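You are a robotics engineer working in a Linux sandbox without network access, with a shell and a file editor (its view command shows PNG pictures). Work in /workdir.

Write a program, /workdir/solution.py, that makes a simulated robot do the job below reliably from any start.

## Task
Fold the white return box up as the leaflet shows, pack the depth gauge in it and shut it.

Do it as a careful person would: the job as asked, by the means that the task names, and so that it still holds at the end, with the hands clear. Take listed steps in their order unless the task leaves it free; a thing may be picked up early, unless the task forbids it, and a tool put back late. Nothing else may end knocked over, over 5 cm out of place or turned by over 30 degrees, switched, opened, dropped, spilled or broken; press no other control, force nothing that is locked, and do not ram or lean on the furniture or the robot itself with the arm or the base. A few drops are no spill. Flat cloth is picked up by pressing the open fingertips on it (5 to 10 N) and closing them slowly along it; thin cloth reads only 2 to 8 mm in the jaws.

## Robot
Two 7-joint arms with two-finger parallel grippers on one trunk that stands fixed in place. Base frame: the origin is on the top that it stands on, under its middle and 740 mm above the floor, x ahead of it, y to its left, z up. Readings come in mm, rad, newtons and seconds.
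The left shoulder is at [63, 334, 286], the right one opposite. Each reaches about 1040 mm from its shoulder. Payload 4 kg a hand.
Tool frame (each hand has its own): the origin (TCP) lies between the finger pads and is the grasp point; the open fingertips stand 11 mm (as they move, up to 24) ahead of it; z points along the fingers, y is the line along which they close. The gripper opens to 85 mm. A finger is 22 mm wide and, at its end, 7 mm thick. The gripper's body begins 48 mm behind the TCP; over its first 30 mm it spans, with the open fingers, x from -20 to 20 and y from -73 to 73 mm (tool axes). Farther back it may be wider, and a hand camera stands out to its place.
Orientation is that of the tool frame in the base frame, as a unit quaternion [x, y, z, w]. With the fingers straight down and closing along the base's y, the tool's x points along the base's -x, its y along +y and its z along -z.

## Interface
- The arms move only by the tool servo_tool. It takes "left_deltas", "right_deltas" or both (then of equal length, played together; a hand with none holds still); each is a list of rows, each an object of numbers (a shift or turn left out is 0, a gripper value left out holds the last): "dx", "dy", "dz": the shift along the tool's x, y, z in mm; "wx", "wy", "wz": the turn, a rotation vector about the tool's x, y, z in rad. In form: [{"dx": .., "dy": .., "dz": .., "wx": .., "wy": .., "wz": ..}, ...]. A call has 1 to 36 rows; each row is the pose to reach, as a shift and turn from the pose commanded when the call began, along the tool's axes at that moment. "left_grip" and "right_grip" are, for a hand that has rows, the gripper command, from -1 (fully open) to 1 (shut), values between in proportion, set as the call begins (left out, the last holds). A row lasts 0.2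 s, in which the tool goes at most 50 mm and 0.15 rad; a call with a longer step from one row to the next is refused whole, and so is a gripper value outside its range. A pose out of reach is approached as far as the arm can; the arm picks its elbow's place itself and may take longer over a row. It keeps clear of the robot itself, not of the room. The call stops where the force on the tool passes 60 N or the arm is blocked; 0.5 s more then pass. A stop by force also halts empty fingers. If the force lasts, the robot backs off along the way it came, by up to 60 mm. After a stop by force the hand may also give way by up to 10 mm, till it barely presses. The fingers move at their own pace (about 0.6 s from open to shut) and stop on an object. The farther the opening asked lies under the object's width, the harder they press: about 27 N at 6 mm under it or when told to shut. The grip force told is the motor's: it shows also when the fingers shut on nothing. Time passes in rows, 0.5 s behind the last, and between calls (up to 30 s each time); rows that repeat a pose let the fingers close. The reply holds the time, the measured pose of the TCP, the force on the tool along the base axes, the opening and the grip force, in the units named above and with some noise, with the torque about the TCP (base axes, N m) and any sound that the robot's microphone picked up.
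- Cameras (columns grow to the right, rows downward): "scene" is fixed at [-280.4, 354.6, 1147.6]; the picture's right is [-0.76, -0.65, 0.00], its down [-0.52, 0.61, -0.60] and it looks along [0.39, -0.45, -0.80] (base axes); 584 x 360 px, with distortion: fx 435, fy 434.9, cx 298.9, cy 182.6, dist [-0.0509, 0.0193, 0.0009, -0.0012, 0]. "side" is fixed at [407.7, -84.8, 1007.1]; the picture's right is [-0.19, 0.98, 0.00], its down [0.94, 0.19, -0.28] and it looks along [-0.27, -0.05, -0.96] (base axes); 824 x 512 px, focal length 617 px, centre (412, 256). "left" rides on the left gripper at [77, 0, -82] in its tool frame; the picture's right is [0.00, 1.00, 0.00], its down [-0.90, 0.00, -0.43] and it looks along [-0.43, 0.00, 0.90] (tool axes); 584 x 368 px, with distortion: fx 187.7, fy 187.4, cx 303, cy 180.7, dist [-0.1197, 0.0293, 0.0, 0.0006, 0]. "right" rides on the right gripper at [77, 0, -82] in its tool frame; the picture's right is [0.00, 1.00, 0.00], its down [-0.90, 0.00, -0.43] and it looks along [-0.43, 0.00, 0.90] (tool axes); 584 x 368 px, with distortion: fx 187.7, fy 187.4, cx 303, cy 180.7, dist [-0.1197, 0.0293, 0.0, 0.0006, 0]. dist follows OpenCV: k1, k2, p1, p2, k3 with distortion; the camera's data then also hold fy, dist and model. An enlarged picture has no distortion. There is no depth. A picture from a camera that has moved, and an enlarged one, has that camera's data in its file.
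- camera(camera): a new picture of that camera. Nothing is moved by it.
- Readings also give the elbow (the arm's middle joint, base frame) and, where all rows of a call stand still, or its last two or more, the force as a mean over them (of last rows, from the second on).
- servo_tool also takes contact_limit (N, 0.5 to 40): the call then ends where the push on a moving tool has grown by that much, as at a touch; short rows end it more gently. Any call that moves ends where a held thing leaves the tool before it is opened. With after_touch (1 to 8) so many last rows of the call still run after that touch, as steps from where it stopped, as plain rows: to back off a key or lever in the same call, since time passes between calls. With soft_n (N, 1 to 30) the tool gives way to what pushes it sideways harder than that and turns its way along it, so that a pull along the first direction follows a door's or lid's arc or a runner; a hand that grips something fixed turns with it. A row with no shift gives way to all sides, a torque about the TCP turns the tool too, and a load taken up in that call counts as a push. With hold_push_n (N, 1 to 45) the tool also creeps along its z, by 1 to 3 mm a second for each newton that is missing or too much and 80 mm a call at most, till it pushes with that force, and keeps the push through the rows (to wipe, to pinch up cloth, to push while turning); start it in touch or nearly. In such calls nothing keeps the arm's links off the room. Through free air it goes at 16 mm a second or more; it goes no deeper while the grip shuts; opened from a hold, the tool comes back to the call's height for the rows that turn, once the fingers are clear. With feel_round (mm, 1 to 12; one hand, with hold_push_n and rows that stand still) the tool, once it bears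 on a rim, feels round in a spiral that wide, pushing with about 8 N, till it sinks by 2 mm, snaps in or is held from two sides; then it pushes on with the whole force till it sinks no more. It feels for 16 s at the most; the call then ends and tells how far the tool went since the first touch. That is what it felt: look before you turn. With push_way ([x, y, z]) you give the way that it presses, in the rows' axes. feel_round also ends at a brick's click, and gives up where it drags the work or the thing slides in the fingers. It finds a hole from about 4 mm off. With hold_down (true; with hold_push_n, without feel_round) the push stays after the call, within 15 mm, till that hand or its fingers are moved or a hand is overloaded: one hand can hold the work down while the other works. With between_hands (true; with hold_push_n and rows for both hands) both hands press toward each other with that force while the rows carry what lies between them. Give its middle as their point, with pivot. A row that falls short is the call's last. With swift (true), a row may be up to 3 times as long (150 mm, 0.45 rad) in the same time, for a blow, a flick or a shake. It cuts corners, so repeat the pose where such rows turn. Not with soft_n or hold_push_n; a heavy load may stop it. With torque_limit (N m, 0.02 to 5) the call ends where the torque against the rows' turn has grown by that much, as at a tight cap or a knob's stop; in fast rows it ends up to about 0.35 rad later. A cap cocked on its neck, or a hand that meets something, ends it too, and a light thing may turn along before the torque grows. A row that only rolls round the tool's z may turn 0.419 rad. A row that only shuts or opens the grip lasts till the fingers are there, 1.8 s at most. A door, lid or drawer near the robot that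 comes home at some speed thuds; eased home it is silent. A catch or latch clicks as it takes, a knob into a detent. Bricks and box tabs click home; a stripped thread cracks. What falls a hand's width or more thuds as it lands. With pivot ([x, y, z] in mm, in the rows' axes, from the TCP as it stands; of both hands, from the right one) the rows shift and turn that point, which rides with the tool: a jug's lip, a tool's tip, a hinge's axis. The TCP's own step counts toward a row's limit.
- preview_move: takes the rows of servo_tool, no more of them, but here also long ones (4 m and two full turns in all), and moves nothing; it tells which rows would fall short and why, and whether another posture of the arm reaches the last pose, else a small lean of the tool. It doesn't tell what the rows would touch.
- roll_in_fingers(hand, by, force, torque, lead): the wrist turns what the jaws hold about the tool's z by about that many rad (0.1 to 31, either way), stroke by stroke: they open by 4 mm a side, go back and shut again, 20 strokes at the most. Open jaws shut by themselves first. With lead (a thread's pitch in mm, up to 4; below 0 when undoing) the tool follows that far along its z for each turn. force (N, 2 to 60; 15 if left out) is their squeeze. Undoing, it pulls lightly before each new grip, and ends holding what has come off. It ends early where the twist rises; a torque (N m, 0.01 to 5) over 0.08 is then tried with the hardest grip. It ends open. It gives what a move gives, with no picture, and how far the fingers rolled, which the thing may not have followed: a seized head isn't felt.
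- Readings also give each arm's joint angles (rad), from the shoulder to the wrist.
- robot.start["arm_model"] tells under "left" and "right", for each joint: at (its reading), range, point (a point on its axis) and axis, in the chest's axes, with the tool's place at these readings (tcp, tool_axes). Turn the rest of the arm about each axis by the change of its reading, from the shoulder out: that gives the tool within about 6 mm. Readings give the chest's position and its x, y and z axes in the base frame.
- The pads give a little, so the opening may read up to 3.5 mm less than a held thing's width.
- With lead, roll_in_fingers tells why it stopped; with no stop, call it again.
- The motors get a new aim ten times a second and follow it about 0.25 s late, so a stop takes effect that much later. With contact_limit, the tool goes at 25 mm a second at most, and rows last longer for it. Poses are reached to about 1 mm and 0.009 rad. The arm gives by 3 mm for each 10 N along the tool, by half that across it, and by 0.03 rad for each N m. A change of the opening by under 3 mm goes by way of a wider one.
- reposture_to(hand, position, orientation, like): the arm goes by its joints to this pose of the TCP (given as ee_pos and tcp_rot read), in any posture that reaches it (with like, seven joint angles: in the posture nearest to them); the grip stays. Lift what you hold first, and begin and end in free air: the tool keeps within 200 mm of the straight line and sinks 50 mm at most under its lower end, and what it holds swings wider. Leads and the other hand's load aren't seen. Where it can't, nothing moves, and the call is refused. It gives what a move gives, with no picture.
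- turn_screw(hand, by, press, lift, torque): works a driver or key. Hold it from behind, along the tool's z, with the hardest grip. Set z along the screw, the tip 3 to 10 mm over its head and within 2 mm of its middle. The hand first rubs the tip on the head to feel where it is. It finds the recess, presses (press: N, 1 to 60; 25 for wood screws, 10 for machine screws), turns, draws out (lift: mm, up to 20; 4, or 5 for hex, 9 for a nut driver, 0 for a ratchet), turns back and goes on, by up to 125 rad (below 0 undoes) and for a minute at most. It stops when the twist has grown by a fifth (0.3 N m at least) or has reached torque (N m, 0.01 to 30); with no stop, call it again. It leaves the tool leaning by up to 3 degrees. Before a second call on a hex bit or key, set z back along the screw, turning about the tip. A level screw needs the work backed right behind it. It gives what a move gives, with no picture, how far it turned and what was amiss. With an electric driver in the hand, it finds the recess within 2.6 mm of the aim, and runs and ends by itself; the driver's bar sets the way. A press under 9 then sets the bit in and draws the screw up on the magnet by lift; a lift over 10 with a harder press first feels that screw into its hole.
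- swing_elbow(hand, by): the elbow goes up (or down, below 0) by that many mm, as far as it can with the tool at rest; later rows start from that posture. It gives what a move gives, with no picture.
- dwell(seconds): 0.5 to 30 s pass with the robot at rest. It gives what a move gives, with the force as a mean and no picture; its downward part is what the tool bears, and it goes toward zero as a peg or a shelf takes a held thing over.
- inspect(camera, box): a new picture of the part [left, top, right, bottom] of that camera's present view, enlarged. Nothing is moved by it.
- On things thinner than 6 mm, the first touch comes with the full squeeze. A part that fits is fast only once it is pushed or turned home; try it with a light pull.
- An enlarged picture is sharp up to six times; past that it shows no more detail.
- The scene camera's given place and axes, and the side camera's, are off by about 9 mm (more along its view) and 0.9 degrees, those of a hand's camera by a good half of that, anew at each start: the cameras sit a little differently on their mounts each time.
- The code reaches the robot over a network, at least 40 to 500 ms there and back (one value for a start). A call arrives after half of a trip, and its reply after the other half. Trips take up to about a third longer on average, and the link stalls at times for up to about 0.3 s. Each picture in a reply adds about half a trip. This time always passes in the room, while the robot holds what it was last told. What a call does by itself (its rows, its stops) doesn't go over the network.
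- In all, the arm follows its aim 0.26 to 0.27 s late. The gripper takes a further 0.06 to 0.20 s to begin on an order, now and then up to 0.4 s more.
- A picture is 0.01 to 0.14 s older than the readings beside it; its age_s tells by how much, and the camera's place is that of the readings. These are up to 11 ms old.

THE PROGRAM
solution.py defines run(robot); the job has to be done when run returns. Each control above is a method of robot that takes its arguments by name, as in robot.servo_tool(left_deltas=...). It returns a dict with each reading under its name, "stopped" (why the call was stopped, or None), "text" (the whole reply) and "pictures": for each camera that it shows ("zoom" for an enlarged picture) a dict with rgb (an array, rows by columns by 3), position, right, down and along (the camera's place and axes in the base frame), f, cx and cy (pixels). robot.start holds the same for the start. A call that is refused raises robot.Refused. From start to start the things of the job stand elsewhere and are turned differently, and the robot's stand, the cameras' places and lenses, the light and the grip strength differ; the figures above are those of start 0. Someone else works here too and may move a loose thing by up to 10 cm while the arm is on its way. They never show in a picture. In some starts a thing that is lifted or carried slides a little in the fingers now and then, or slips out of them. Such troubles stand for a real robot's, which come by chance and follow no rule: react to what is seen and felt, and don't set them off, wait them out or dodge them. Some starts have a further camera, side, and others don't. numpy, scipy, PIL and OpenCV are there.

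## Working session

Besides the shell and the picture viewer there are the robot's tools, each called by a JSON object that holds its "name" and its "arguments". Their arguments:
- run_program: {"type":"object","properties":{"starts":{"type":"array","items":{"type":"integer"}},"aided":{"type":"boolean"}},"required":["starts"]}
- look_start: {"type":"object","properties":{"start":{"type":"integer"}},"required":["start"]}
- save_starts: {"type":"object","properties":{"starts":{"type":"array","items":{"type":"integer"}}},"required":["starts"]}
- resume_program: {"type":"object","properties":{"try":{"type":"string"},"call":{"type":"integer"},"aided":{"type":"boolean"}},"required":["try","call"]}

Start 0 reads:
time: 0.0
left_ee_pos: [372.1, -56.9, 267.6]
left_tcp_rot: [0.0, 1.0, 0.0, 0.0]
left_contact_force: [0.3, 1.3, -0.7]
left_moment: [0.0, -0.02, 0.02]
left_opening: 85.2
left_finger_force: 0.1
left_joint angles: [0.7, 0.501, -0.311, 1.349, 0.152, 1.314, 2.128]
left_elbow: [214.7, 208.5, 658.2]
right_ee_pos: [432.8, -560.2, 304.0]
right_tcp_rot: [0.0, 1.0, 0.0, 0.0]
right_contact_force: [-0.8, -1.3, -0.5]
right_moment: [0.02, 0.0, -0.03]
right_opening: 85.2
right_finger_force: 0.1
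right_joint angles: [-0.169, 0.339, 0.548, 1.497, -0.178, 1.356, -2.412]
right_elbow: [199.1, -357.3, 679.1]
chest position: [-0.2, 0.1, 285.7]
chest axes: [[1.0, -0.0002, 0.0], [0.0002, 1.0, 0.0], [0.0, 0.0, 1.0]]
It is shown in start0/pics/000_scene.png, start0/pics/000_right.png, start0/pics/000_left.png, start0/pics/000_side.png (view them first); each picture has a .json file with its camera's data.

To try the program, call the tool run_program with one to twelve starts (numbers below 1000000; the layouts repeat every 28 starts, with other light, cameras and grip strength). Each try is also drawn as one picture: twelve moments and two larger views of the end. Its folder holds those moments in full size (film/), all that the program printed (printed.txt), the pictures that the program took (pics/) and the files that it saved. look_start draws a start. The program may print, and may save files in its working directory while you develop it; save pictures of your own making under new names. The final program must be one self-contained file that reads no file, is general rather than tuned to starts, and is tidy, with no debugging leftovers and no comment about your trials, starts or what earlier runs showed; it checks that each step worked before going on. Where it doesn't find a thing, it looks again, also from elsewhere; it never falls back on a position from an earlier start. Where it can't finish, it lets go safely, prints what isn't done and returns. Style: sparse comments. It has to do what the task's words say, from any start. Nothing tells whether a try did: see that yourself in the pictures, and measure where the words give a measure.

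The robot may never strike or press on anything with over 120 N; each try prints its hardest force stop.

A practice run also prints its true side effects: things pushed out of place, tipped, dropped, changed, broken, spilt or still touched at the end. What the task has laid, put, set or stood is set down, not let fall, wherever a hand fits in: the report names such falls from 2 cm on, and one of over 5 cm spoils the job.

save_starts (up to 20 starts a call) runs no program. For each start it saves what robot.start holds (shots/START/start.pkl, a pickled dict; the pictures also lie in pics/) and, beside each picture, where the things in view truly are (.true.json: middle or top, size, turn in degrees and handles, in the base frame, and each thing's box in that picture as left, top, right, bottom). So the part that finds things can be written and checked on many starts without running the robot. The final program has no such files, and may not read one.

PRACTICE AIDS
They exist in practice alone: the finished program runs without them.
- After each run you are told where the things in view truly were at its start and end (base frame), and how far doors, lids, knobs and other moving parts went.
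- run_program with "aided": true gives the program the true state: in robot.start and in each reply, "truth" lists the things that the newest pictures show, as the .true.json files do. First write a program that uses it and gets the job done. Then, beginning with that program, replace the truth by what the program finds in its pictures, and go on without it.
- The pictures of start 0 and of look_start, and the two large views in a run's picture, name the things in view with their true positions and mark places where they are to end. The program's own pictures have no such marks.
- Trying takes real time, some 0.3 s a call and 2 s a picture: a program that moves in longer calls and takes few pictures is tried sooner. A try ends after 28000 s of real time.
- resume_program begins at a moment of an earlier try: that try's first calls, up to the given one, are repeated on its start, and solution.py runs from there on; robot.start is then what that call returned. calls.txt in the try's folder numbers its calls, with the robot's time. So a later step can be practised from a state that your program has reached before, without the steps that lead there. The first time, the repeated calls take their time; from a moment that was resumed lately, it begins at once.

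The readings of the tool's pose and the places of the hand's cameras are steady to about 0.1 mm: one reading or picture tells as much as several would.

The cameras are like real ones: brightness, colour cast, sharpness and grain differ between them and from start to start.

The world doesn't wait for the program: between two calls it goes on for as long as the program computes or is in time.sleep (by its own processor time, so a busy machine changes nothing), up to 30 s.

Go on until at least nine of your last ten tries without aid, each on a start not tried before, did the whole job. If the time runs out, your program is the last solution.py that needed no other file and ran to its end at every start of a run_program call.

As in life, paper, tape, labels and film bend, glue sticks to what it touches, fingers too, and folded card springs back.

```bash
cd /workdir; ls -laR . | head -50; cat start0/pics/*.json; nproc; free -g; python3 -V
```

```text
.:
total 16
drwxr-xr-x  4 agent agent 4096 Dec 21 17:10 .
drwxr-xr-x 22 root  root  4096 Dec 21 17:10 ..
drwxr-xr-x  2 agent agent 4096 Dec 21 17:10 pics
drwxr-xr-x  3 agent agent 4096 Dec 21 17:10 start0

./pics:
total 8
drwxr-xr-x 2 agent agent 4096 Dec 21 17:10 .
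drwxr-xr-x 4 agent agent 4096 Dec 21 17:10 ..

./start0:
total 12
drwxr-xr-x 3 agent agent 4096 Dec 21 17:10 .
drwxr-xr-x 4 agent agent 4096 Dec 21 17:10 ..
drwxr-xr-x 2 agent agent 4096 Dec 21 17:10 pics

./start0/pics:
total 1424
drwxr-xr-x 2 agent agent   4096 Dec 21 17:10 .
drwxr-xr-x 3 agent agent   4096 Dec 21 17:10 ..
-rw-r--r-- 1 agent agent    267 Jan  1  1970 000_left.json
-rw-r--r-- 1 agent agent 268168 Jan  1  1970 000_left.png
-rw-r--r-- 1 agent agent    268 Jan  1  1970 000_right.json
-rw-r--r-- 1 agent agent 278528 Jan  1  1970 000_right.png
-rw-r--r-- 1 agent agent    276 Jan  1  1970 000_scene.json
-rw-r--r-- 1 agent agent 315508 Jan  1  1970 000_scene.png
-rw-r--r-- 1 agent agent    194 Jan  1  1970 000_side.json
-rw-r--r-- 1 agent agent 561357 Jan  1  1970 000_side.png
{"position": [294.9, -57.4, 349.2], "right": [0.0004, 1.0, 0.0008], "down": [0.9024, -0.0007, 0.4309], "along": [0.4309, 0.0005, -0.9024], "f": 187.7, "cx": 303.0, "cy": 180.7, "fy": 187.4, "dist": [-0.1197, 0.0293, 0.0, 0.0006, 0], "model": "radial", "age_s": 0.017}{"position": [355.8, -559.5, 384.9], "right": [0.0002, 1.0, 0.0005], "down": [0.9024, -0.0004, 0.4307], "along": [0.4307, 0.0004, -0.9024], "f": 187.7, "cx": 303.0, "cy": 180.7, "fy": 187.4, "dist": [-0.1197, 0.0293, 0.0, 0.0006, 0], "model": "radial", "age_s": 0.044}{"position": [-280.4, 354.6, 1147.6], "right": [-0.7607, -0.6491, 0.0], "down": [-0.5215, 0.6112, -0.5954], "along": [0.3865, -0.453, -0.8034], "f": 435.0, "cx": 298.9, "cy": 182.6, "fy": 434.9, "dist": [-0.0509, 0.0193, 0.0009, -0.0012, 0], "model": "radial", "age_s": 0.062}{"position": [407.7, -84.8, 1007.1], "right": [-0.1941, 0.981, 0.0], "down": [0.9423, 0.1865, -0.2781], "along": [-0.2728, -0.054, -0.9605], "f": 616.8, "cx": 412.0, "cy": 256.0, "age_s": 0.093}2
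               total        used        free      shared  buff/cache   available
Mem:               3           0           3           0           0           3
Swap:              0           0           0
Python 3.13.15
```

View /workdir/start0/pics/000_scene.png

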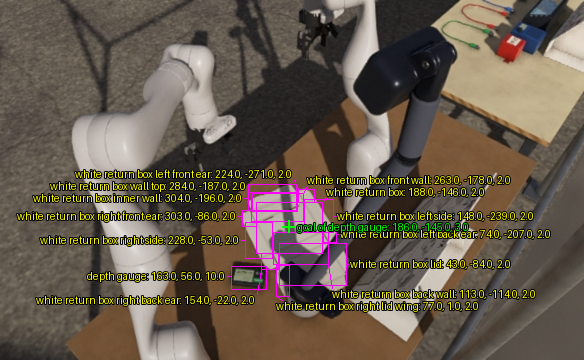

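View /workdir/start0/pics/000_side.png

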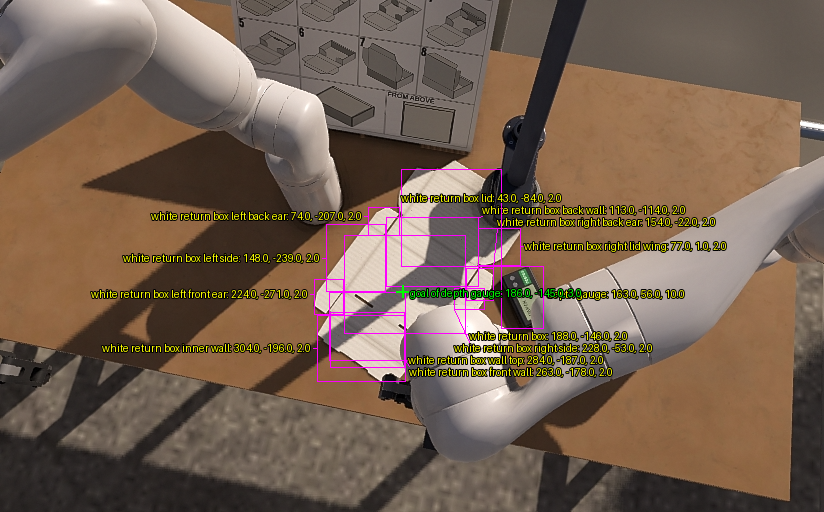

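View /workdir/start0/pics/000_left.png

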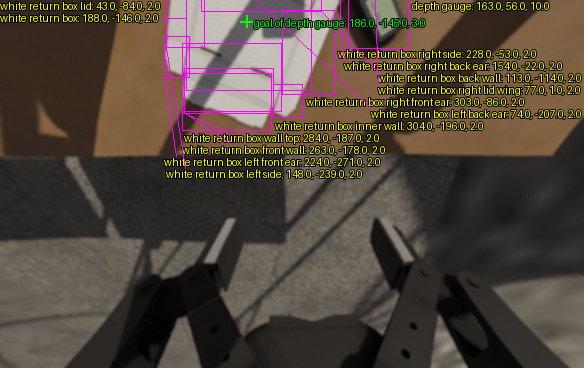

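View /workdir/start0/pics/000_right.png

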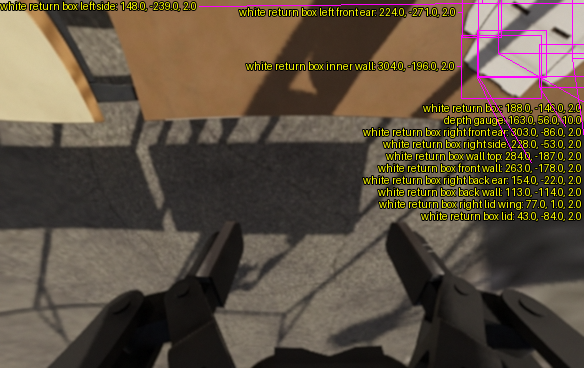

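{"name": "save_starts", "arguments": {"starts": [0,1,2,3,4,5,6,7,8,9,10,11,12,13,14,15,16,17,18,19]}}

```text
shots/0: start.pkl, pics/000_scene.true.json, pics/000_right.true.json, pics/000_left.true.json, pics/000_side.true.json
shots/1: start.pkl, pics/000_scene.true.json, pics/000_right.true.json, pics/000_left.true.json, pics/000_side.true.json
shots/2: start.pkl, pics/000_scene.true.json, pics/000_right.true.json, pics/000_left.true.json, pics/000_side.true.json
shots/3: start.pkl, pics/000_scene.true.json, pics/000_right.true.json, pics/000_left.true.json, pics/000_side.true.json
shots/4: start.pkl, pics/000_scene.true.json, pics/000_right.true.json, pics/000_left.true.json, pics/000_side.true.json
shots/5: start.pkl, pics/000_scene.true.json, pics/000_right.true.json, pics/000_left.true.json, pics/000_side.true.json
shots/6: start.pkl, pics/000_scene.true.json, pics/000_right.true.json, pics/000_left.true.json, pics/000_side.true.json
shots/7: start.pkl, pics/000_scene.true.json, pics/000_right.true.json, pics/000_left.true.json, pics/000_side.true.json
shots/8: start.pkl, pics/000_scene.true.json, pics/000_right.true.json, pics/000_left.true.json, pics/000_side.true.json
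shots/9: start.pkl, pics/000_scene.true.json, pics/000_right.true.json, pics/000_left.true.json, pics/000_side.true.json
shots/10: start.pkl, pics/000_scene.true.json, pics/000_right.true.json, pics/000_left.true.json, pics/000_side.true.json
shots/11: start.pkl, pics/000_scene.true.json, pics/000_right.true.json, pics/000_left.true.json, pics/000_side.true.json
shots/12: start.pkl, pics/000_scene.true.json, pics/000_right.true.json, pics/000_left.true.json, pics/000_side.true.json
shots/13: start.pkl, pics/000_scene.true.json, pics/000_right.true.json, pics/000_left.true.json, pics/000_side.true.json
shots/14: start.pkl, pics/000_scene.true.json, pics/000_right.true.json, pics/000_left.true.json, pics/000_side.true.json
shots/15: start.pkl, pics/000_scene.true.json, pics/000_right.true.json, pics/000_left.true.json, pics/000_side.true.json
shots/16: start.pkl, pics/000_scene.true.json, pics/000_right.true.json, pics/000_left.true.json, pics/000_side.true.json
shots/17: start.pkl, pics/000_scene.true.json, pics/000_right.true.json, pics/000_left.true.json, pics/000_side.true.json
shots/18: start.pkl, pics/000_scene.true.json, pics/000_right.true.json, pics/000_left.true.json, pics/000_side.true.json
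shots/19: start.pkl, pics/000_scene.true.json, pics/000_right.true.json, pics/000_left.true.json, pics/000_side.true.json
```

{"name": "save_starts", "arguments": {"starts": [20,21,22,23,24,25,26,27]}}

```text
shots/20: start.pkl, pics/000_scene.true.json, pics/000_right.true.json, pics/000_left.true.json, pics/000_side.true.json
shots/21: start.pkl, pics/000_scene.true.json, pics/000_right.true.json, pics/000_left.true.json, pics/000_side.true.json
shots/22: start.pkl, pics/000_scene.true.json, pics/000_right.true.json, pics/000_left.true.json, pics/000_side.true.json
shots/23: start.pkl, pics/000_scene.true.json, pics/000_right.true.json, pics/000_left.true.json, pics/000_side.true.json
shots/24: start.pkl, pics/000_scene.true.json, pics/000_right.true.json, pics/000_left.true.json, pics/000_side.true.json
shots/25: start.pkl, pics/000_scene.true.json, pics/000_right.true.json, pics/000_left.true.json, pics/000_side.true.json
shots/26: start.pkl, pics/000_scene.true.json, pics/000_right.true.json, pics/000_left.true.json, pics/000_side.true.json
shots/27: start.pkl, pics/000_scene.true.json, pics/000_right.true.json, pics/000_left.true.json, pics/000_side.true.json
```

```bash
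cd /workdir; cat shots/0/pics/000_side.true.json; echo; python3 -c "
import pickle,pprint
s=pickle.load(open('shots/0/start.pkl','rb'))
for k,v in s.items():
    if k=='pictures':
        for c,p in v.items(): print(c,{a:(b if a!='rgb' else b.shape) for a,b in p.items()})
    else: print(k,repr(v))
"; pip list 2>/dev/null
```

```text
{"time_s": 0.0, "things": [{"name": "white return box", "centre": [188.0, -146.0, 2.0], "size": [163.0, 123.0, 3.0], "yaw": 67.0, "tilt": 0, "foot_top_z": [0.0, 3.0], "box": [344, 235, 465, 333]}, {"name": "depth gauge", "centre": [163.0, 56.0, 10.0], "size": [92.0, 52.0, 19.0], "yaw": -146.0, "tilt": 0, "foot_top_z": [0.0, 19.0], "box": [501, 266, 543, 328]}, {"name": "white return box inside", "top": [186.0, -145.0, 3.0], "size": [136.0, 86.0], "yaw": 67.0}, {"name": "white return box right front ear", "centre": [303.0, -86.0, 2.0], "handles": [[318.0, -97.0, 2.0]], "moves": "turns", "axis": [-0.39, -0.92, 0.0], "pivot": [281.0, -75.0, 2.0], "now": -0.0, "shut_open": [90.0, 0.0]}, {"name": "white return box right side", "centre": [228.0, -53.0, 2.0], "moves": "turns", "axis": [0.92, -0.39, 0.0], "pivot": [220.0, -71.0, 2.0], "now": 0.0, "shut_open": [90.0, 0.0], "box": [454, 288, 484, 309]}, {"name": "white return box inner wall", "centre": [304.0, -196.0, 2.0], "handles": [[315.0, -200.0, 2.0]], "moves": "turns", "axis": [-0.39, -0.92, 0.0], "pivot": [287.0, -188.0, 2.0], "now": 0.0, "shut_open": [90.0, 0.0], "box": [317, 315, 405, 381]}, {"name": "white return box wall top", "centre": [284.0, -187.0, 2.0], "moves": "turns", "axis": [-0.39, -0.92, 0.0], "pivot": [280.0, -185.0, 2.0], "now": -0.0, "shut_open": [90.0, 0.0], "box": [330, 312, 404, 367]}, {"name": "white return box front wall", "centre": [263.0, -178.0, 2.0], "moves": "turns",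 "axis": [-0.39, -0.92, 0.0], "pivot": [245.0, -170.0, 2.0], "now": -0.0, "shut_open": [90.0, 0.0], "box": [329, 292, 405, 360]}, {"name": "white return box right back ear", "centre": [154.0, -22.0, 2.0], "handles": [[137.0, -19.0, 2.0]], "moves": "turns", "axis": [0.39, 0.92, 0.0], "pivot": [174.0, -29.0, 2.0], "now": 0.0, "shut_open": [90.0, 0.0], "box": [466, 268, 493, 300]}, {"name": "white return box left front ear", "centre": [224.0, -271.0, 2.0], "handles": [[244.0, -271.0, 2.0]], "moves": "turns", "axis": [-0.39, -0.92, 0.0], "pivot": [201.0, -262.0, 2.0], "now": -0.0, "shut_open": [90.0, 0.0], "box": [314, 279, 343, 314]}, {"name": "white return box back wall", "centre": [113.0, -114.0, 2.0], "moves": "turns", "axis": [0.39, 0.92, 0.0], "pivot": [131.0, -122.0, 2.0], "now": -0.0, "shut_open": [90.0, 0.0], "box": [386, 217, 478, 286]}, {"name": "white return box left side", "centre": [148.0, -239.0, 2.0], "moves": "turns", "axis": [-0.92, 0.39, 0.0], "pivot": [156.0, -221.0, 2.0], "now": 0.0, "shut_open": [90.0, 0.0], "box": [326, 224, 385, 291]}, {"name": "white return box right lid wing", "centre": [77.0, 1.0, 2.0], "handles": [[73.0, 12.0, 2.0]], "moves": "turns", "axis": [0.92, -0.39, 0.0], "pivot": [74.0, -13.0, 2.0], "now": 0.0, "shut_open": [90.0, 0.0], "box": [478, 228, 520, 265]}, {"name": "white return box lid", "centre": [43.0, -84.0, 2.0], "moves": "turns", "axis": [0.39, 0.92, 0.0], "pivot": [95.0, -106.0, 2.0], "now": -0.0, "shut_open": [90.0, 0.0], "box": [401, 169, 501, 266]}, {"name": "white return box left back ear", "centre": [74.0, -207.0, 2.0], "handles": [[63.0, -193.0, 2.0]], "moves": "turns", "axis": [0.39, 0.92, 0.0], "pivot": [94.0, -217.0, 2.0], "now": 0.0, "shut_open": [90.0, 0.0], "box": [368, 207, 399, 235]}]}
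stopped None
text 'time: 0.0\nleft_ee_pos: [372.1, -56.9, 267.6]\nleft_tcp_rot: [0.0, 1.0, 0.0, 0.0]\nleft_contact_force: [0.3, 1.3, -0.7]\nleft_moment: [0.0, -0.02, 0.02]\nleft_opening: 85.2\nleft_finger_force: 0.1\nleft_joint angles: [0.7, 0.501, -0.311, 1.349, 0.152, 1.314, 2.128]\nleft_elbow: [214.7, 208.5, 658.2]\nright_ee_pos: [432.8, -560.2, 304.0]\nright_tcp_rot: [0.0, 1.0, 0.0, 0.0]\nright_contact_force: [-0.8, -1.3, -0.5]\nright_moment: [0.02, 0.0, -0.03]\nright_opening: 85.2\nright_finger_force: 0.1\nright_joint angles: [-0.169, 0.339, 0.548, 1.497, -0.178, 1.356, -2.412]\nright_elbow: [199.1, -357.3, 679.1]\nchest position: [-0.2, 0.1, 285.7]\nchest axes: [[1.0, -0.0002, 0.0], [0.0002, 1.0, 0.0], [0.0, 0.0, 1.0]]'
time 0.0
left_ee_pos [372.1, -56.9, 267.6]
left_tcp_rot [0.0, 1.0, 0.0, 0.0]
left_contact_force [0.3, 1.3, -0.7]
left_moment [0.0, -0.02, 0.02]
left_opening 85.2
left_finger_force 0.1
left_joint angles [0.7, 0.501, -0.311, 1.349, 0.152, 1.314, 2.128]
left_elbow [214.7, 208.5, 658.2]
right_ee_pos [432.8, -560.2, 304.0]
right_tcp_rot [0.0, 1.0, 0.0, 0.0]
right_contact_force [-0.8, -1.3, -0.5]
right_moment [0.02, 0.0, -0.03]
right_opening 85.2
right_finger_force 0.1
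right_joint angles [-0.169, 0.339, 0.548, 1.497, -0.178, 1.356, -2.412]
right_elbow [199.1, -357.3, 679.1]
chest position [-0.2, 0.1, 285.7]
chest axes [[1.0, -0.0002, 0.0], [0.0002, 1.0, 0.0], [0.0, 0.0, 1.0]]
scene {'position': array([-280.4,  354.6, 1147.6]), 'right': array([-0.7607, -0.6491,  0.    ]), 'down': array([-0.5215,  0.6112, -0.5954]), 'along': array([ 0.3865, -0.453 , -0.8034]), 'f': 435.0, 'cx': 298.9, 'cy': 182.6, 'fy': 434.9, 'dist': array([-0.0509,  0.0193,  0.0009, -0.0012,  0.    ]), 'model': 'radial', 'age_s': 0.062, 'rgb': (360, 584, 3)}
right {'position': array([ 355.8, -559.5,  384.9]), 'right': array([2.e-04, 1.e+00, 5.e-04]), 'down': array([ 9.024e-01, -4.000e-04,  4.307e-01]), 'along': array([ 4.307e-01,  4.000e-04, -9.024e-01]), 'f': 187.7, 'cx': 303.0, 'cy': 180.7, 'fy': 187.4, 'dist': array([-0.1197,  0.0293,  0.    ,  0.0006,  0.    ]), 'model': 'radial', 'age_s': 0.044, 'rgb': (368, 584, 3)}
left {'position': array([294.9, -57.4, 349.2]), 'right': array([4.e-04, 1.e+00, 8.e-04]), 'down': array([ 9.024e-01, -7.000e-04,  4.309e-01]), 'along': array([ 4.309e-01,  5.000e-04, -9.024e-01]), 'f': 187.7, 'cx': 303.0, 'cy': 180.7, 'fy': 187.4, 'dist': array([-0.1197,  0.0293,  0.    ,  0.0006,  0.    ]), 'model': 'radial', 'age_s': 0.017, 'rgb': (368, 584, 3)}
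side {'position': array([ 407.7,  -84.8, 1007.1]), 'right': array([-0.1941,  0.981 ,  0.    ]), 'down': array([ 0.9423,  0.1865, -0.2781]), 'along': array([-0.2728, -0.054 , -0.9605]), 'f': 616.8, 'cx': 412.0, 'cy': 256.0, 'age_s': 0.093, 'rgb': (512, 824, 3)}
arm_model {'left': {'at': [0.70075, 0.50126, -0.31119, 1.34914, 0.15272, 1.31441, 2.12703], 'range': [[-3.05433, 3.05433], [-2.19911, 2.19911], [-3.05433, 3.05433], [0.03491, 2.53073], [-3.05433, 3.05433], [-2.04204, 2.04204], [-3.05433, 3.05433]], 'point': [[60.0, 330.0, -128.3], [63.5, 334.1, 0.0], [144.8, 273.8, 184.5], [216.9, 205.1, 370.0], [318.1, 30.3, 318.1], [372.0, -56.8, 291.3], [371.9, -56.9, 123.8]], 'axis': [[0.0, 0.0, -1.0], [0.6448, 0.7644, 0.0], [0.3673, -0.3098, 0.877], [0.8191, 0.5544, -0.1472], [0.5106, -0.8216, -0.2534], [0.8493, 0.5279, 0.0], [0.0001, -0.0002, -1.0]], 'slides': [False, False, False, False, False, False, False], 'tcp': [371.9, -57.0, -18.2], 'tool_axes': [[-1.0, 0.0001, -0.0001], [0.0001, 1.0, -0.0002], [0.0001, -0.0002, -1.0]]}, 'right': {'at': [-0.16982, 0.33842, 0.54768, 1.49697, -0.17785, 1.35595, -2.41152], 'range': [[-3.05433, 3.05433], [-2.19911, 2.19911], [-3.05433, 3.05433], [0.03491, 2.53073], [-3.05433, 3.05433], [-2.04204, 2.04204], [-3.05433, 3.05433]], 'point': [[60.0, -330.0, -128.3], [59.1, -335.3, 0.0], [126.8, -353.4, 198.5], [199.7, -360.3, 395.8], [355.4, -491.3, 350.3], [432.7, -560.2, 327.8], [432.8, -560.1, 160.3]], 'axis': [[0.0, 0.0, 1.0], [0.169, 0.9856, 0.0], [-0.3272, 0.0561, -0.9433], [0.6284, 0.7585, -0.1729], [-0.728, 0.6517, 0.213], [0.667, 0.7451, 0.0], [-0.0001, 0.0001, 1.0]], 'slides': [False, False, False, False, False, False, False], 'tcp': [432.8, -560.1, 18.3], 'tool_axes': [[-1.0, 0.0001, -0.0001], [0.0001, 1.0, -0.0001], [0.0001, -0.0001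, -1.0]]}}
```

View /workdir/shots/0/pics/000_side.png

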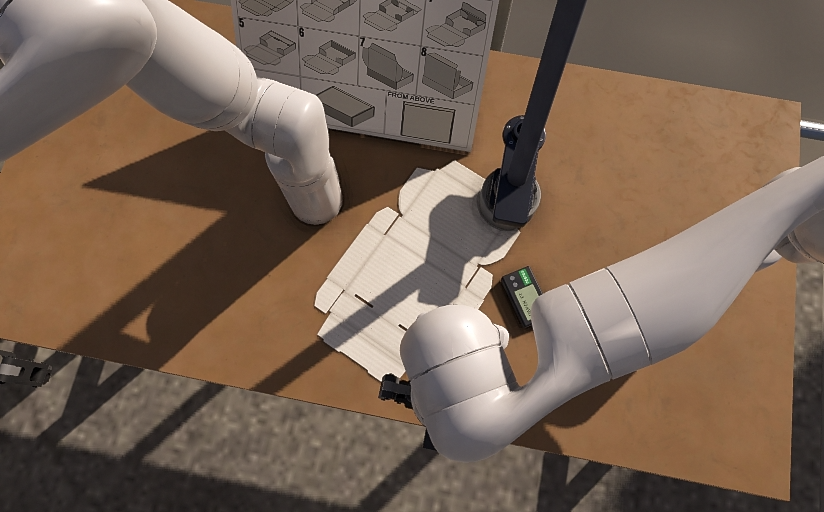

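```bash
cd /workdir; mkdir -p v; cat > mont.py <<'E'
import sys,cv2,numpy as np
def mont(files,out,cols,w=None,labels=None):
    ims=[]
    for i,f in enumerate(files):
        im=cv2.imread(f) if isinstance(f,str) else f
        if w: im=cv2.resize(im,(w,int(im.shape[0]*w/im.shape[1])),interpolation=cv2.INTER_AREA if w<im.shape[1] else cv2.INTER_CUBIC)
        im=im.copy()
        cv2.putText(im,str(labels[i]) if labels else f[-22:],(3,14),0,0.5,(0,255,255),1)
        ims.append(im)
    H=max(i.shape[0] for i in ims);W=max(i.shape[1] for i in ims)
    rows=(len(ims)+cols-1)//cols
    M=np.zeros((rows*H,cols*W,3),np.uint8)
    for i,im in enumerate(ims):
        M[(i//cols)*H:(i//cols)*H+im.shape[0],(i%cols)*W:(i%cols)*W+im.shape[1]]=im
    cv2.imwrite(out,M)
if __name__=='__main__':
    mont(sys.argv[4:],sys.argv[1],int(sys.argv[2]),int(sys.argv[3]) or None)
E
python3 -c "
from mont import mont
mont([f'shots/{i}/pics/000_side.png' for i in range(12)],'v/a.png',3,640,list(range(12)))
mont([f'shots/{i}/pics/000_scene.png' for i in range(12)],'v/b.png',3,584,list(range(12)))
import json,pickle
for i in range(28):
    T={}
    for c in ['scene','side','left','right']:
        for t in json.load(open(f'shots/{i}/pics/000_{c}.true.json'))['things']: T[t['name']]=t
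    s=pickle.load(open(f'shots/{i}/start.pkl','rb'))
    b=T['white return box'];g=T.get('depth gauge',{})
    print(i,b['centre'],b['size'],b['yaw'],'lid',T.get('white return box lid',{}).get('centre'),'G',g.get('centre'),g.get('size'),g.get('yaw'),[n for n in T if 'white' not in n and n!='depth gauge'],len(T),s['left_ee_pos'],s['right_ee_pos'],s['chest position'],s['pictures']['scene']['position'])
"
```

```text
0 [188.0, -146.0, 2.0] [163.0, 123.0, 3.0] 67.0 lid [43.0, -84.0, 2.0] G [163.0, 56.0, 10.0] [92.0, 52.0, 19.0] -146.0 [] 15 [372.1, -56.9, 267.6] [432.8, -560.2, 304.0] [-0.2, 0.1, 285.7] [-280.4  354.6 1147.6]
1 [190.0, -22.0, 2.0] [163.0, 123.0, 3.0] 69.0 lid None G [229.0, 151.0, 10.0] [92.0, 52.0, 19.0] -1.0 [] 12 [479.3, 256.6, 256.1] [444.4, -119.0, 267.2] [-0.1, -0.1, 285.8] [475.5 662.2 608.2]
2 [101.0, -92.0, 2.0] [163.0, 123.0, 3.0] 57.0 lid None G [252.0, 84.0, 10.0] [92.0, 52.0, 19.0] -45.0 [] 4 [542.2, 39.7, 284.0] [504.7, -487.8, 326.8] [0.2, -0.1, 285.8] [1245.   116.5 1551.2]
3 [154.0, -41.0, 2.0] [163.0, 123.0, 3.0] -177.0 lid [161.0, -198.0, 2.0] G [156.0, 148.0, 10.0] [92.0, 52.0, 19.0] 3.0 [] 13 [459.6, 289.7, 243.2] [449.5, -97.7, 248.5] [0.0, 0.1, 285.9] [ 590.6 -492.7  726.3]
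4 [253.0, -36.0, 2.0] [163.0, 123.0, 3.0] 101.0 lid [99.0, -67.0, 2.0] G [195.0, 183.0, 10.0] [92.0, 52.0, 19.0] 16.0 [] 15 [394.1, 236.8, 306.0] [443.9, -120.2, 242.5] [0.0, 0.1, 285.8] [ 414.3 -944.4  965.8]
5 [144.0, -106.0, 2.0] [163.0, 123.0, 3.0] 93.0 lid None G [183.0, 172.0, 10.0] [92.0, 52.0, 19.0] 33.0 [] 7 [541.4, 47.4, 285.6] [507.2, -325.3, 307.0] [0.1, 0.0, 285.7] [795.4 368.2 697.3]
6 [269.0, -367.0, 2.0] [163.0, 123.0, 3.0] -42.0 lid [373.0, -250.0, 2.0] G [458.0, -470.0, 10.0] [92.0, 52.0, 19.0] -96.0 ['leaflet'] 15 [537.2, -80.5, 310.4] [425.0, -527.0, 340.5] [-0.0, -0.0, 285.7] [ 636.8 -984.9  586.6]
7 [190.0, -243.0, 2.0] [163.0, 123.0, 3.0] -68.0 lid [336.0, -186.0, 2.0] G [268.0, -431.0, 10.0] [92.0, 52.0, 19.0] -139.0 ['leaflet'] 13 [372.7, -53.2, 326.3] [480.1, -544.9, 280.7] [-0.2, -0.1, 285.8] [-886.5 -103.3 1334.9]
8 [192.0, 88.0, 2.0] [163.0, 123.0, 3.0] -13.0 lid [227.0, 242.0, 2.0] G [314.0, -98.0, 10.0] [92.0, 52.0, 19.0] -61.0 ['leaflet'] 14 [477.0, 327.9, 328.1] [446.7, -108.7, 232.7] [0.1, -0.1, 285.7] [-134.6 -228.8  848.6]
9 [170.0, -157.0, 2.0] [163.0, 123.0, 3.0] 54.0 lid None G [199.0, 141.0, 10.0] [92.0, 52.0, 19.0] -130.0 [] 9 [543.3, -7.7, 295.7] [393.9, -458.3, 318.3] [-0.1, 0.0, 285.9] [1094.   935.6  949.1]
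10 [283.0, -125.0, 2.0] [163.0, 123.0, 3.0] 61.0 lid None G [203.0, 146.0, 10.0] [92.0, 52.0, 19.0] -55.0 [] 13 [539.6, 63.2, 294.7] [463.4, -284.0, 298.4] [0.1, 0.1, 285.7] [655.8 379.7 759.5]
11 [240.0, -339.0, 2.0] [163.0, 123.0, 3.0] -57.0 lid [371.0, -252.0, 2.0] G [477.0, -412.0, 10.0] [92.0, 52.0, 19.0] 79.0 ['leaflet'] 14 [452.2, -83.9, 243.1] [517.6, -540.8, 285.0] [0.1, 0.1, 285.9] [  506.3 -1472.   1227.6]
12 [175.0, -203.0, 2.0] [163.0, 123.0, 3.0] 171.0 lid [151.0, -358.0, 2.0] G [207.0, 17.0, 10.0] [92.0, 52.0, 19.0] -107.0 [] 10 [592.7, -38.8, 242.1] [372.1, -504.5, 315.8] [-0.1, -0.1, 285.9] [ 54.  327.3 866.2]
13 [214.0, -122.0, 2.0] [163.0, 123.0, 3.0] 78.0 lid [60.0, -89.0, 2.0] G [177.0, 107.0, 10.0] [92.0, 52.0, 19.0] 15.0 [] 15 [375.1, 26.8, 271.3] [481.3, -390.5, 242.7] [0.0, -0.2, 285.7] [403.8 501.7 695.2]
14 [257.0, -402.0, 2.0] [163.0, 123.0, 3.0] 19.0 lid [206.0, -253.0, 2.0] G [533.0, -582.0, 10.0] [92.0, 52.0, 19.0] 10.0 ['leaflet'] 16 [368.8, -74.6, 342.6] [391.9, -459.3, 291.1] [0.1, -0.0, 285.8] [  785.8 -1272.7   839.5]
15 [89.0, -168.0, 2.0] [163.0, 123.0, 3.0] 177.0 lid None G [59.0, 173.0, 10.0] [92.0, 52.0, 19.0] 70.0 [] 3 [537.8, -79.1, 308.1] [492.5, -568.9, 263.3] [0.0, -0.1, 285.8] [  576.6 -1001.8  1088.2]
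16 [368.0, 405.0, 2.0] [163.0, 123.0, 3.0] -56.0 lid [499.0, 492.0, 2.0] G [50.0, 154.0, 10.0] [92.0, 52.0, 19.0] 60.0 ['leaflet'] 16 [424.0, 559.8, 332.5] [376.1, 6.0, 278.3] [0.1, -0.0, 285.8] [ 492.2 1241.   983.3]
17 [173.0, -65.0, 2.0] [163.0, 123.0, 3.0] 143.0 lid None G [131.0, 129.0, 10.0] [92.0, 52.0, 19.0] 55.0 [] 11 [521.0, 257.1, 247.2] [433.0, -154.7, 284.4] [0.1, 0.1, 285.8] [413.3 473.1 851.7]
18 [214.0, -99.0, 2.0] [163.0, 123.0, 3.0] 86.0 lid None G [235.0, 80.0, 10.0] [92.0, 52.0, 19.0] -135.0 [] 10 [446.4, 110.1, 321.1] [475.4, -361.4, 270.6] [-0.2, -0.1, 286.0] [  667.7 -1079.7  1330.5]
19 [159.0, -108.0, 2.0] [163.0, 123.0, 3.0] 52.0 lid None G [152.0, 104.0, 10.0] [92.0, 52.0, 19.0] -115.0 [] 11 [449.0, 98.9, 311.4] [363.5, -281.9, 336.1] [0.0, 0.0, 285.7] [366.9 455.1 748.1]
20 [494.0, 324.0, 2.0] [163.0, 123.0, 3.0] 138.0 lid [388.0, 207.0, 2.0] G [735.0, 380.0, 10.0] [92.0, 52.0, 19.0] 127.0 ['leaflet'] 16 [404.1, 537.1, 342.3] [375.8, 16.5, 340.2] [-0.0, -0.2, 285.9] [1079.    97.2  723.6]
21 [211.0, -120.0, 2.0] [163.0, 123.0, 3.0] 62.0 lid None G [298.0, 75.0, 10.0] [92.0, 52.0, 19.0] 51.0 [] 10 [538.6, 71.0, 289.0] [479.2, -404.0, 241.0] [-0.0, 0.0, 285.8] [780.4 697.8 829.9]
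22 [93.0, -181.0, 2.0] [163.0, 123.0, 3.0] 158.0 lid None G [150.0, 147.0, 10.0] [92.0, 52.0, 19.0] -38.0 [] 4 [453.4, -75.4, 342.5] [498.9, -559.9, 272.7] [0.1, 0.0, 286.0] [522.1 530.3 679. ]
23 [172.0, -115.0, 2.0] [163.0, 123.0, 3.0] 113.0 lid None G [68.0, 121.0, 10.0] [92.0, 52.0, 19.0] 154.0 [] 8 [543.4, -6.7, 317.0] [404.3, -460.2, 317.3] [0.0, -0.0, 285.9] [556.7 504.5 629.5]
24 [196.0, -158.0, 2.0] [163.0, 123.0, 3.0] 33.0 lid None G [259.0, 37.0, 10.0] [92.0, 52.0, 19.0] -77.0 [] 6 [542.8, -24.1, 329.6] [405.2, -553.0, 317.9] [-0.0, 0.0, 285.8] [549.5 507.8 769.5]
25 [182.0, -85.0, 2.0] [163.0, 123.0, 3.0] 111.0 lid None G [187.0, 115.0, 10.0] [92.0, 52.0, 19.0] 28.0 [] 7 [538.7, 73.5, 331.0] [452.9, -300.4, 338.8] [-0.1, -0.0, 285.8] [ 30.1 442.8 838.3]
26 [151.0, -144.0, 2.0] [163.0, 123.0, 3.0] 144.0 lid None G [171.0, 101.0, 10.0] [92.0, 52.0, 19.0] 114.0 [] 13 [376.0, -13.0, 270.0] [468.5, -416.5, 265.9] [0.1, -0.2, 285.8] [523.7 471.2 672. ]
27 [241.0, -110.0, 2.0] [163.0, 123.0, 3.0] 81.0 lid None G [244.0, 254.0, 10.0] [92.0, 52.0, 19.0] 22.0 [] 10 [465.1, 281.9, 293.6] [501.0, -210.1, 296.6] [0.1, 0.1, 285.7] [  478.7 -1405.4   993.5]
```

View /workdir/v/a.png

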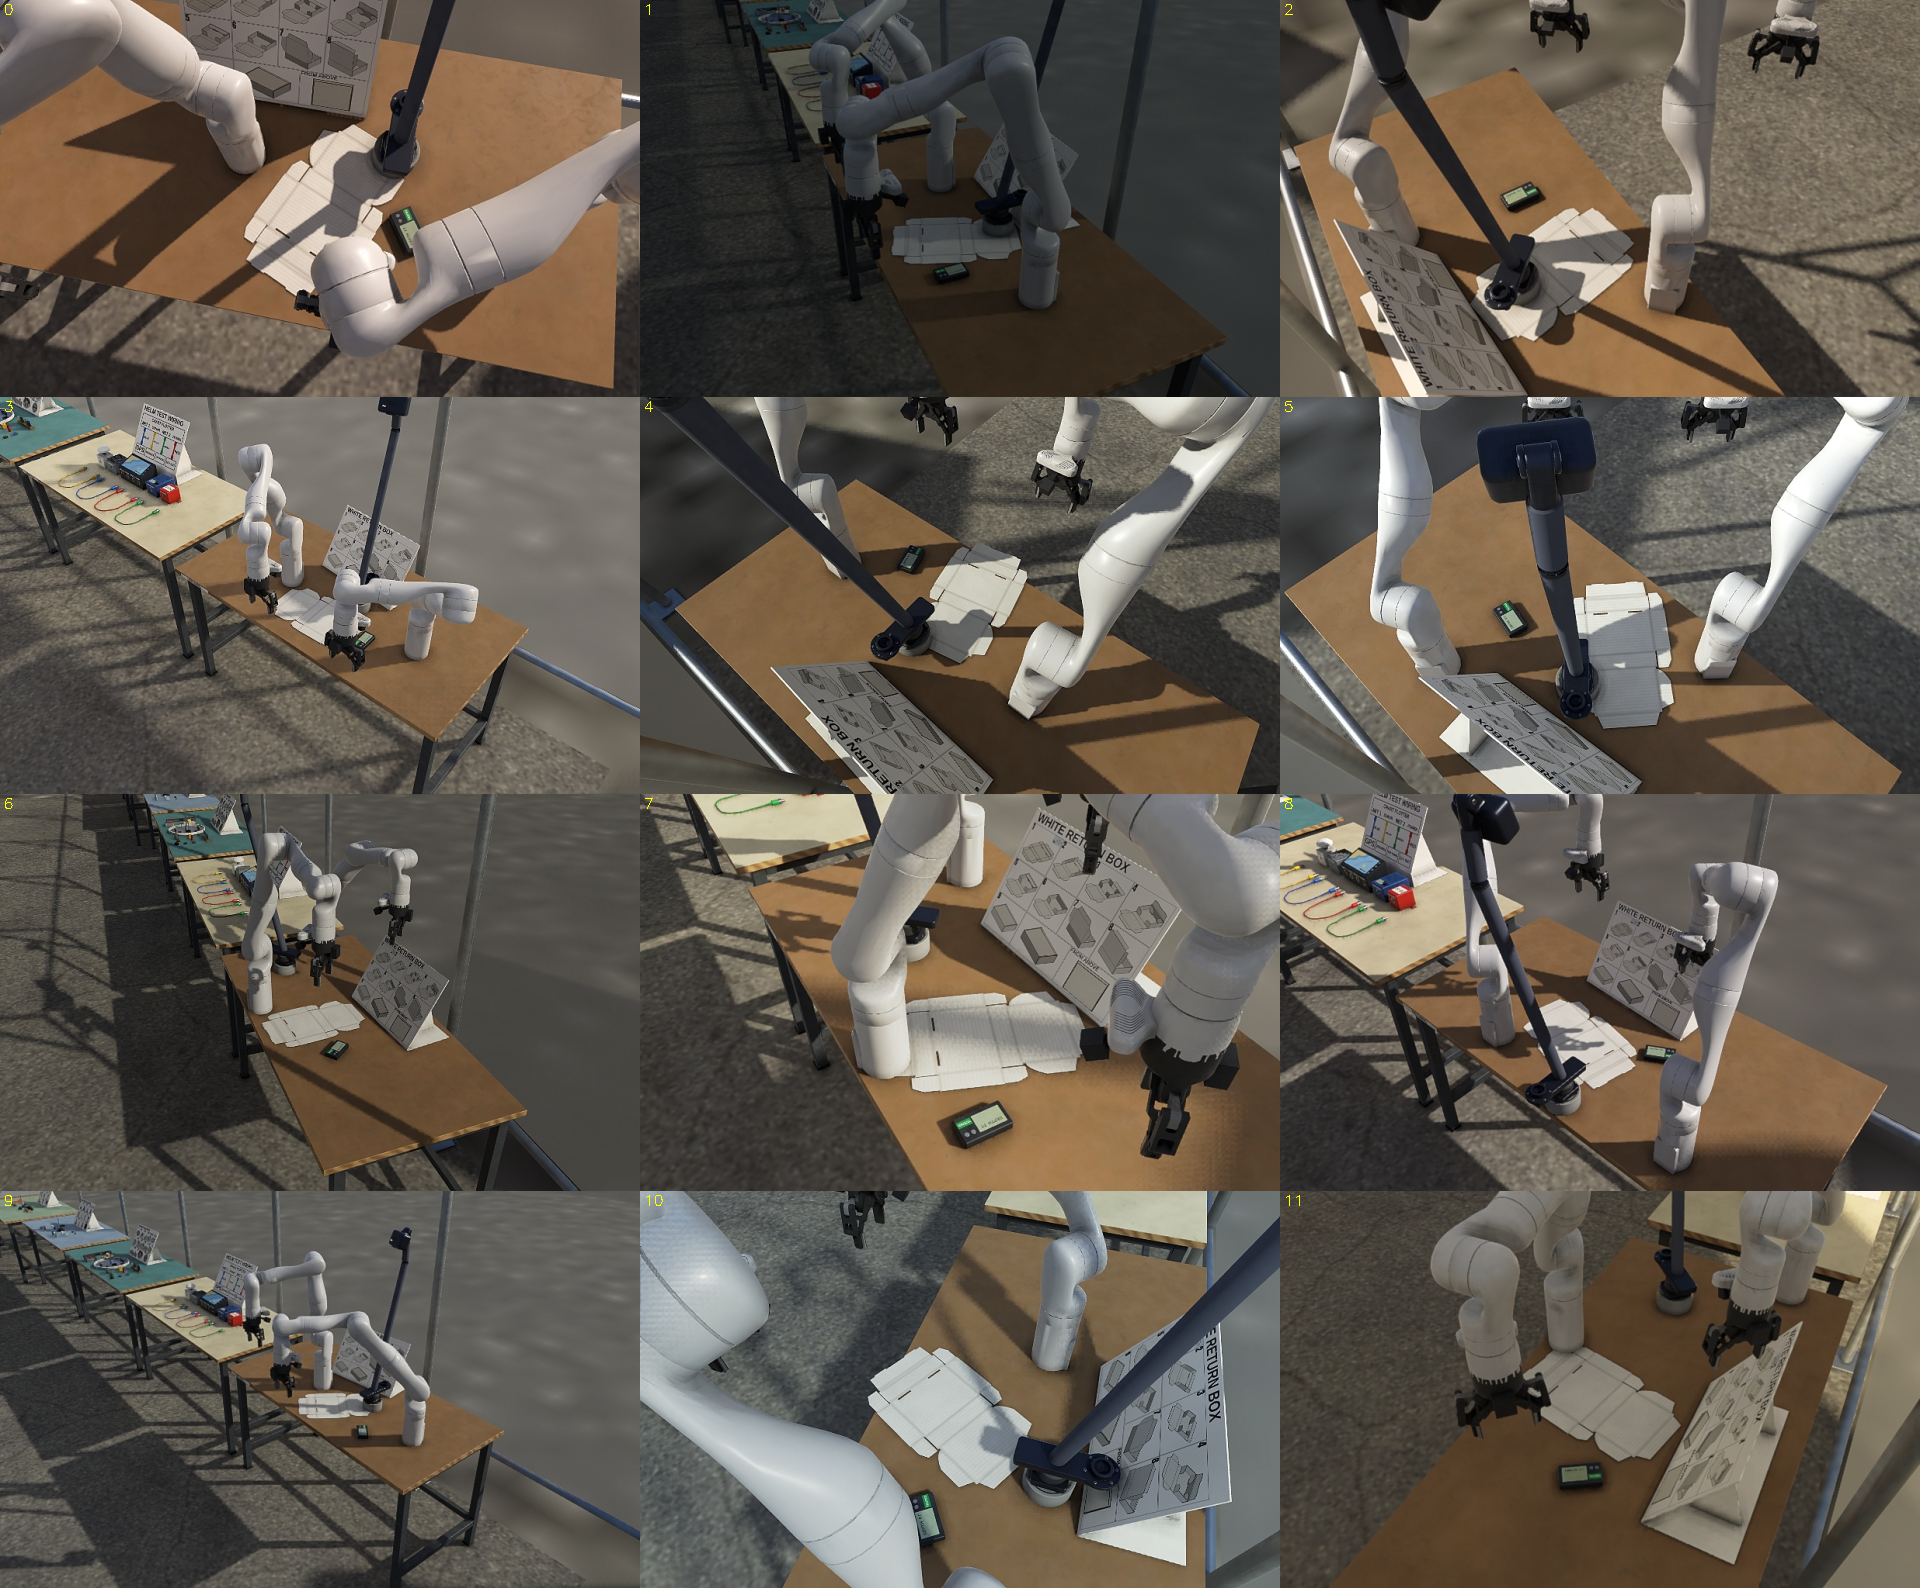

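View /workdir/v/b.png

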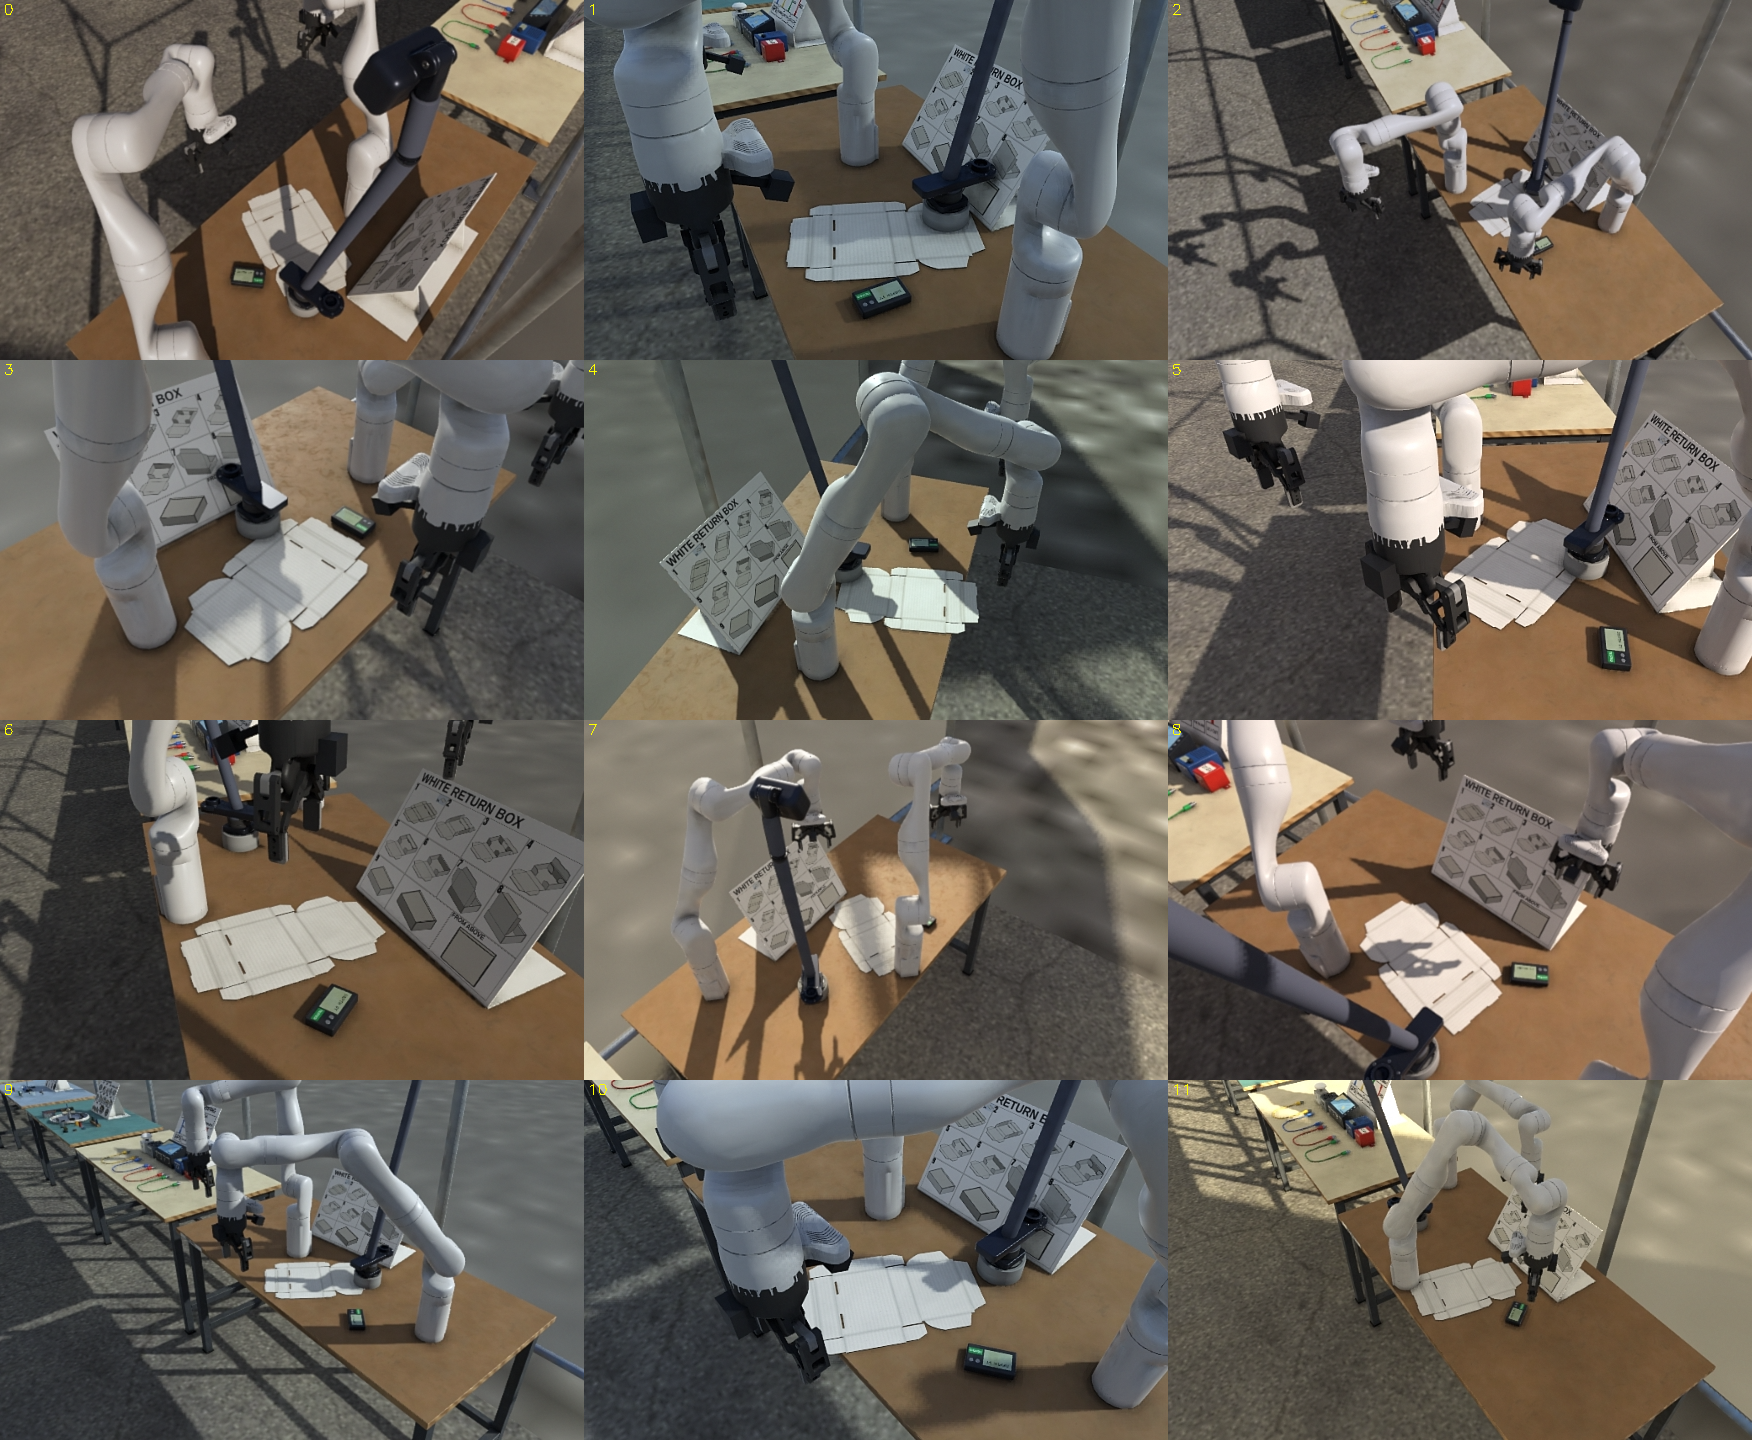

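```bash
cd /workdir; cat > solution.py <<'E'
import cv2
def run(robot):
    def z(cam, box, n):
        r = robot.inspect(camera=cam, box=box)
        p = r['pictures']['zoom']
        print(n, p['rgb'].shape, {k: v for k, v in p.items() if k != 'rgb'})
        cv2.imwrite(n + '.png', p['rgb'][..., ::-1])
    z('scene', [350, 40, 584, 290], 'leaf')
    z('scene', [375, 70, 490, 160], 'leaf1')
    z('scene', [470, 110, 584, 200], 'leaf2')
    z('scene', [355, 110, 470, 220], 'leaf3')
    z('scene', [430, 150, 560, 290], 'leaf4')
    z('scene', [170, 160, 400, 290], 'blank')
    z('side', [430, 10, 700, 290], 'sleaf')
    z('side', [330, 240, 600, 400], 'sblank')
E
```

```text
(no output)
```

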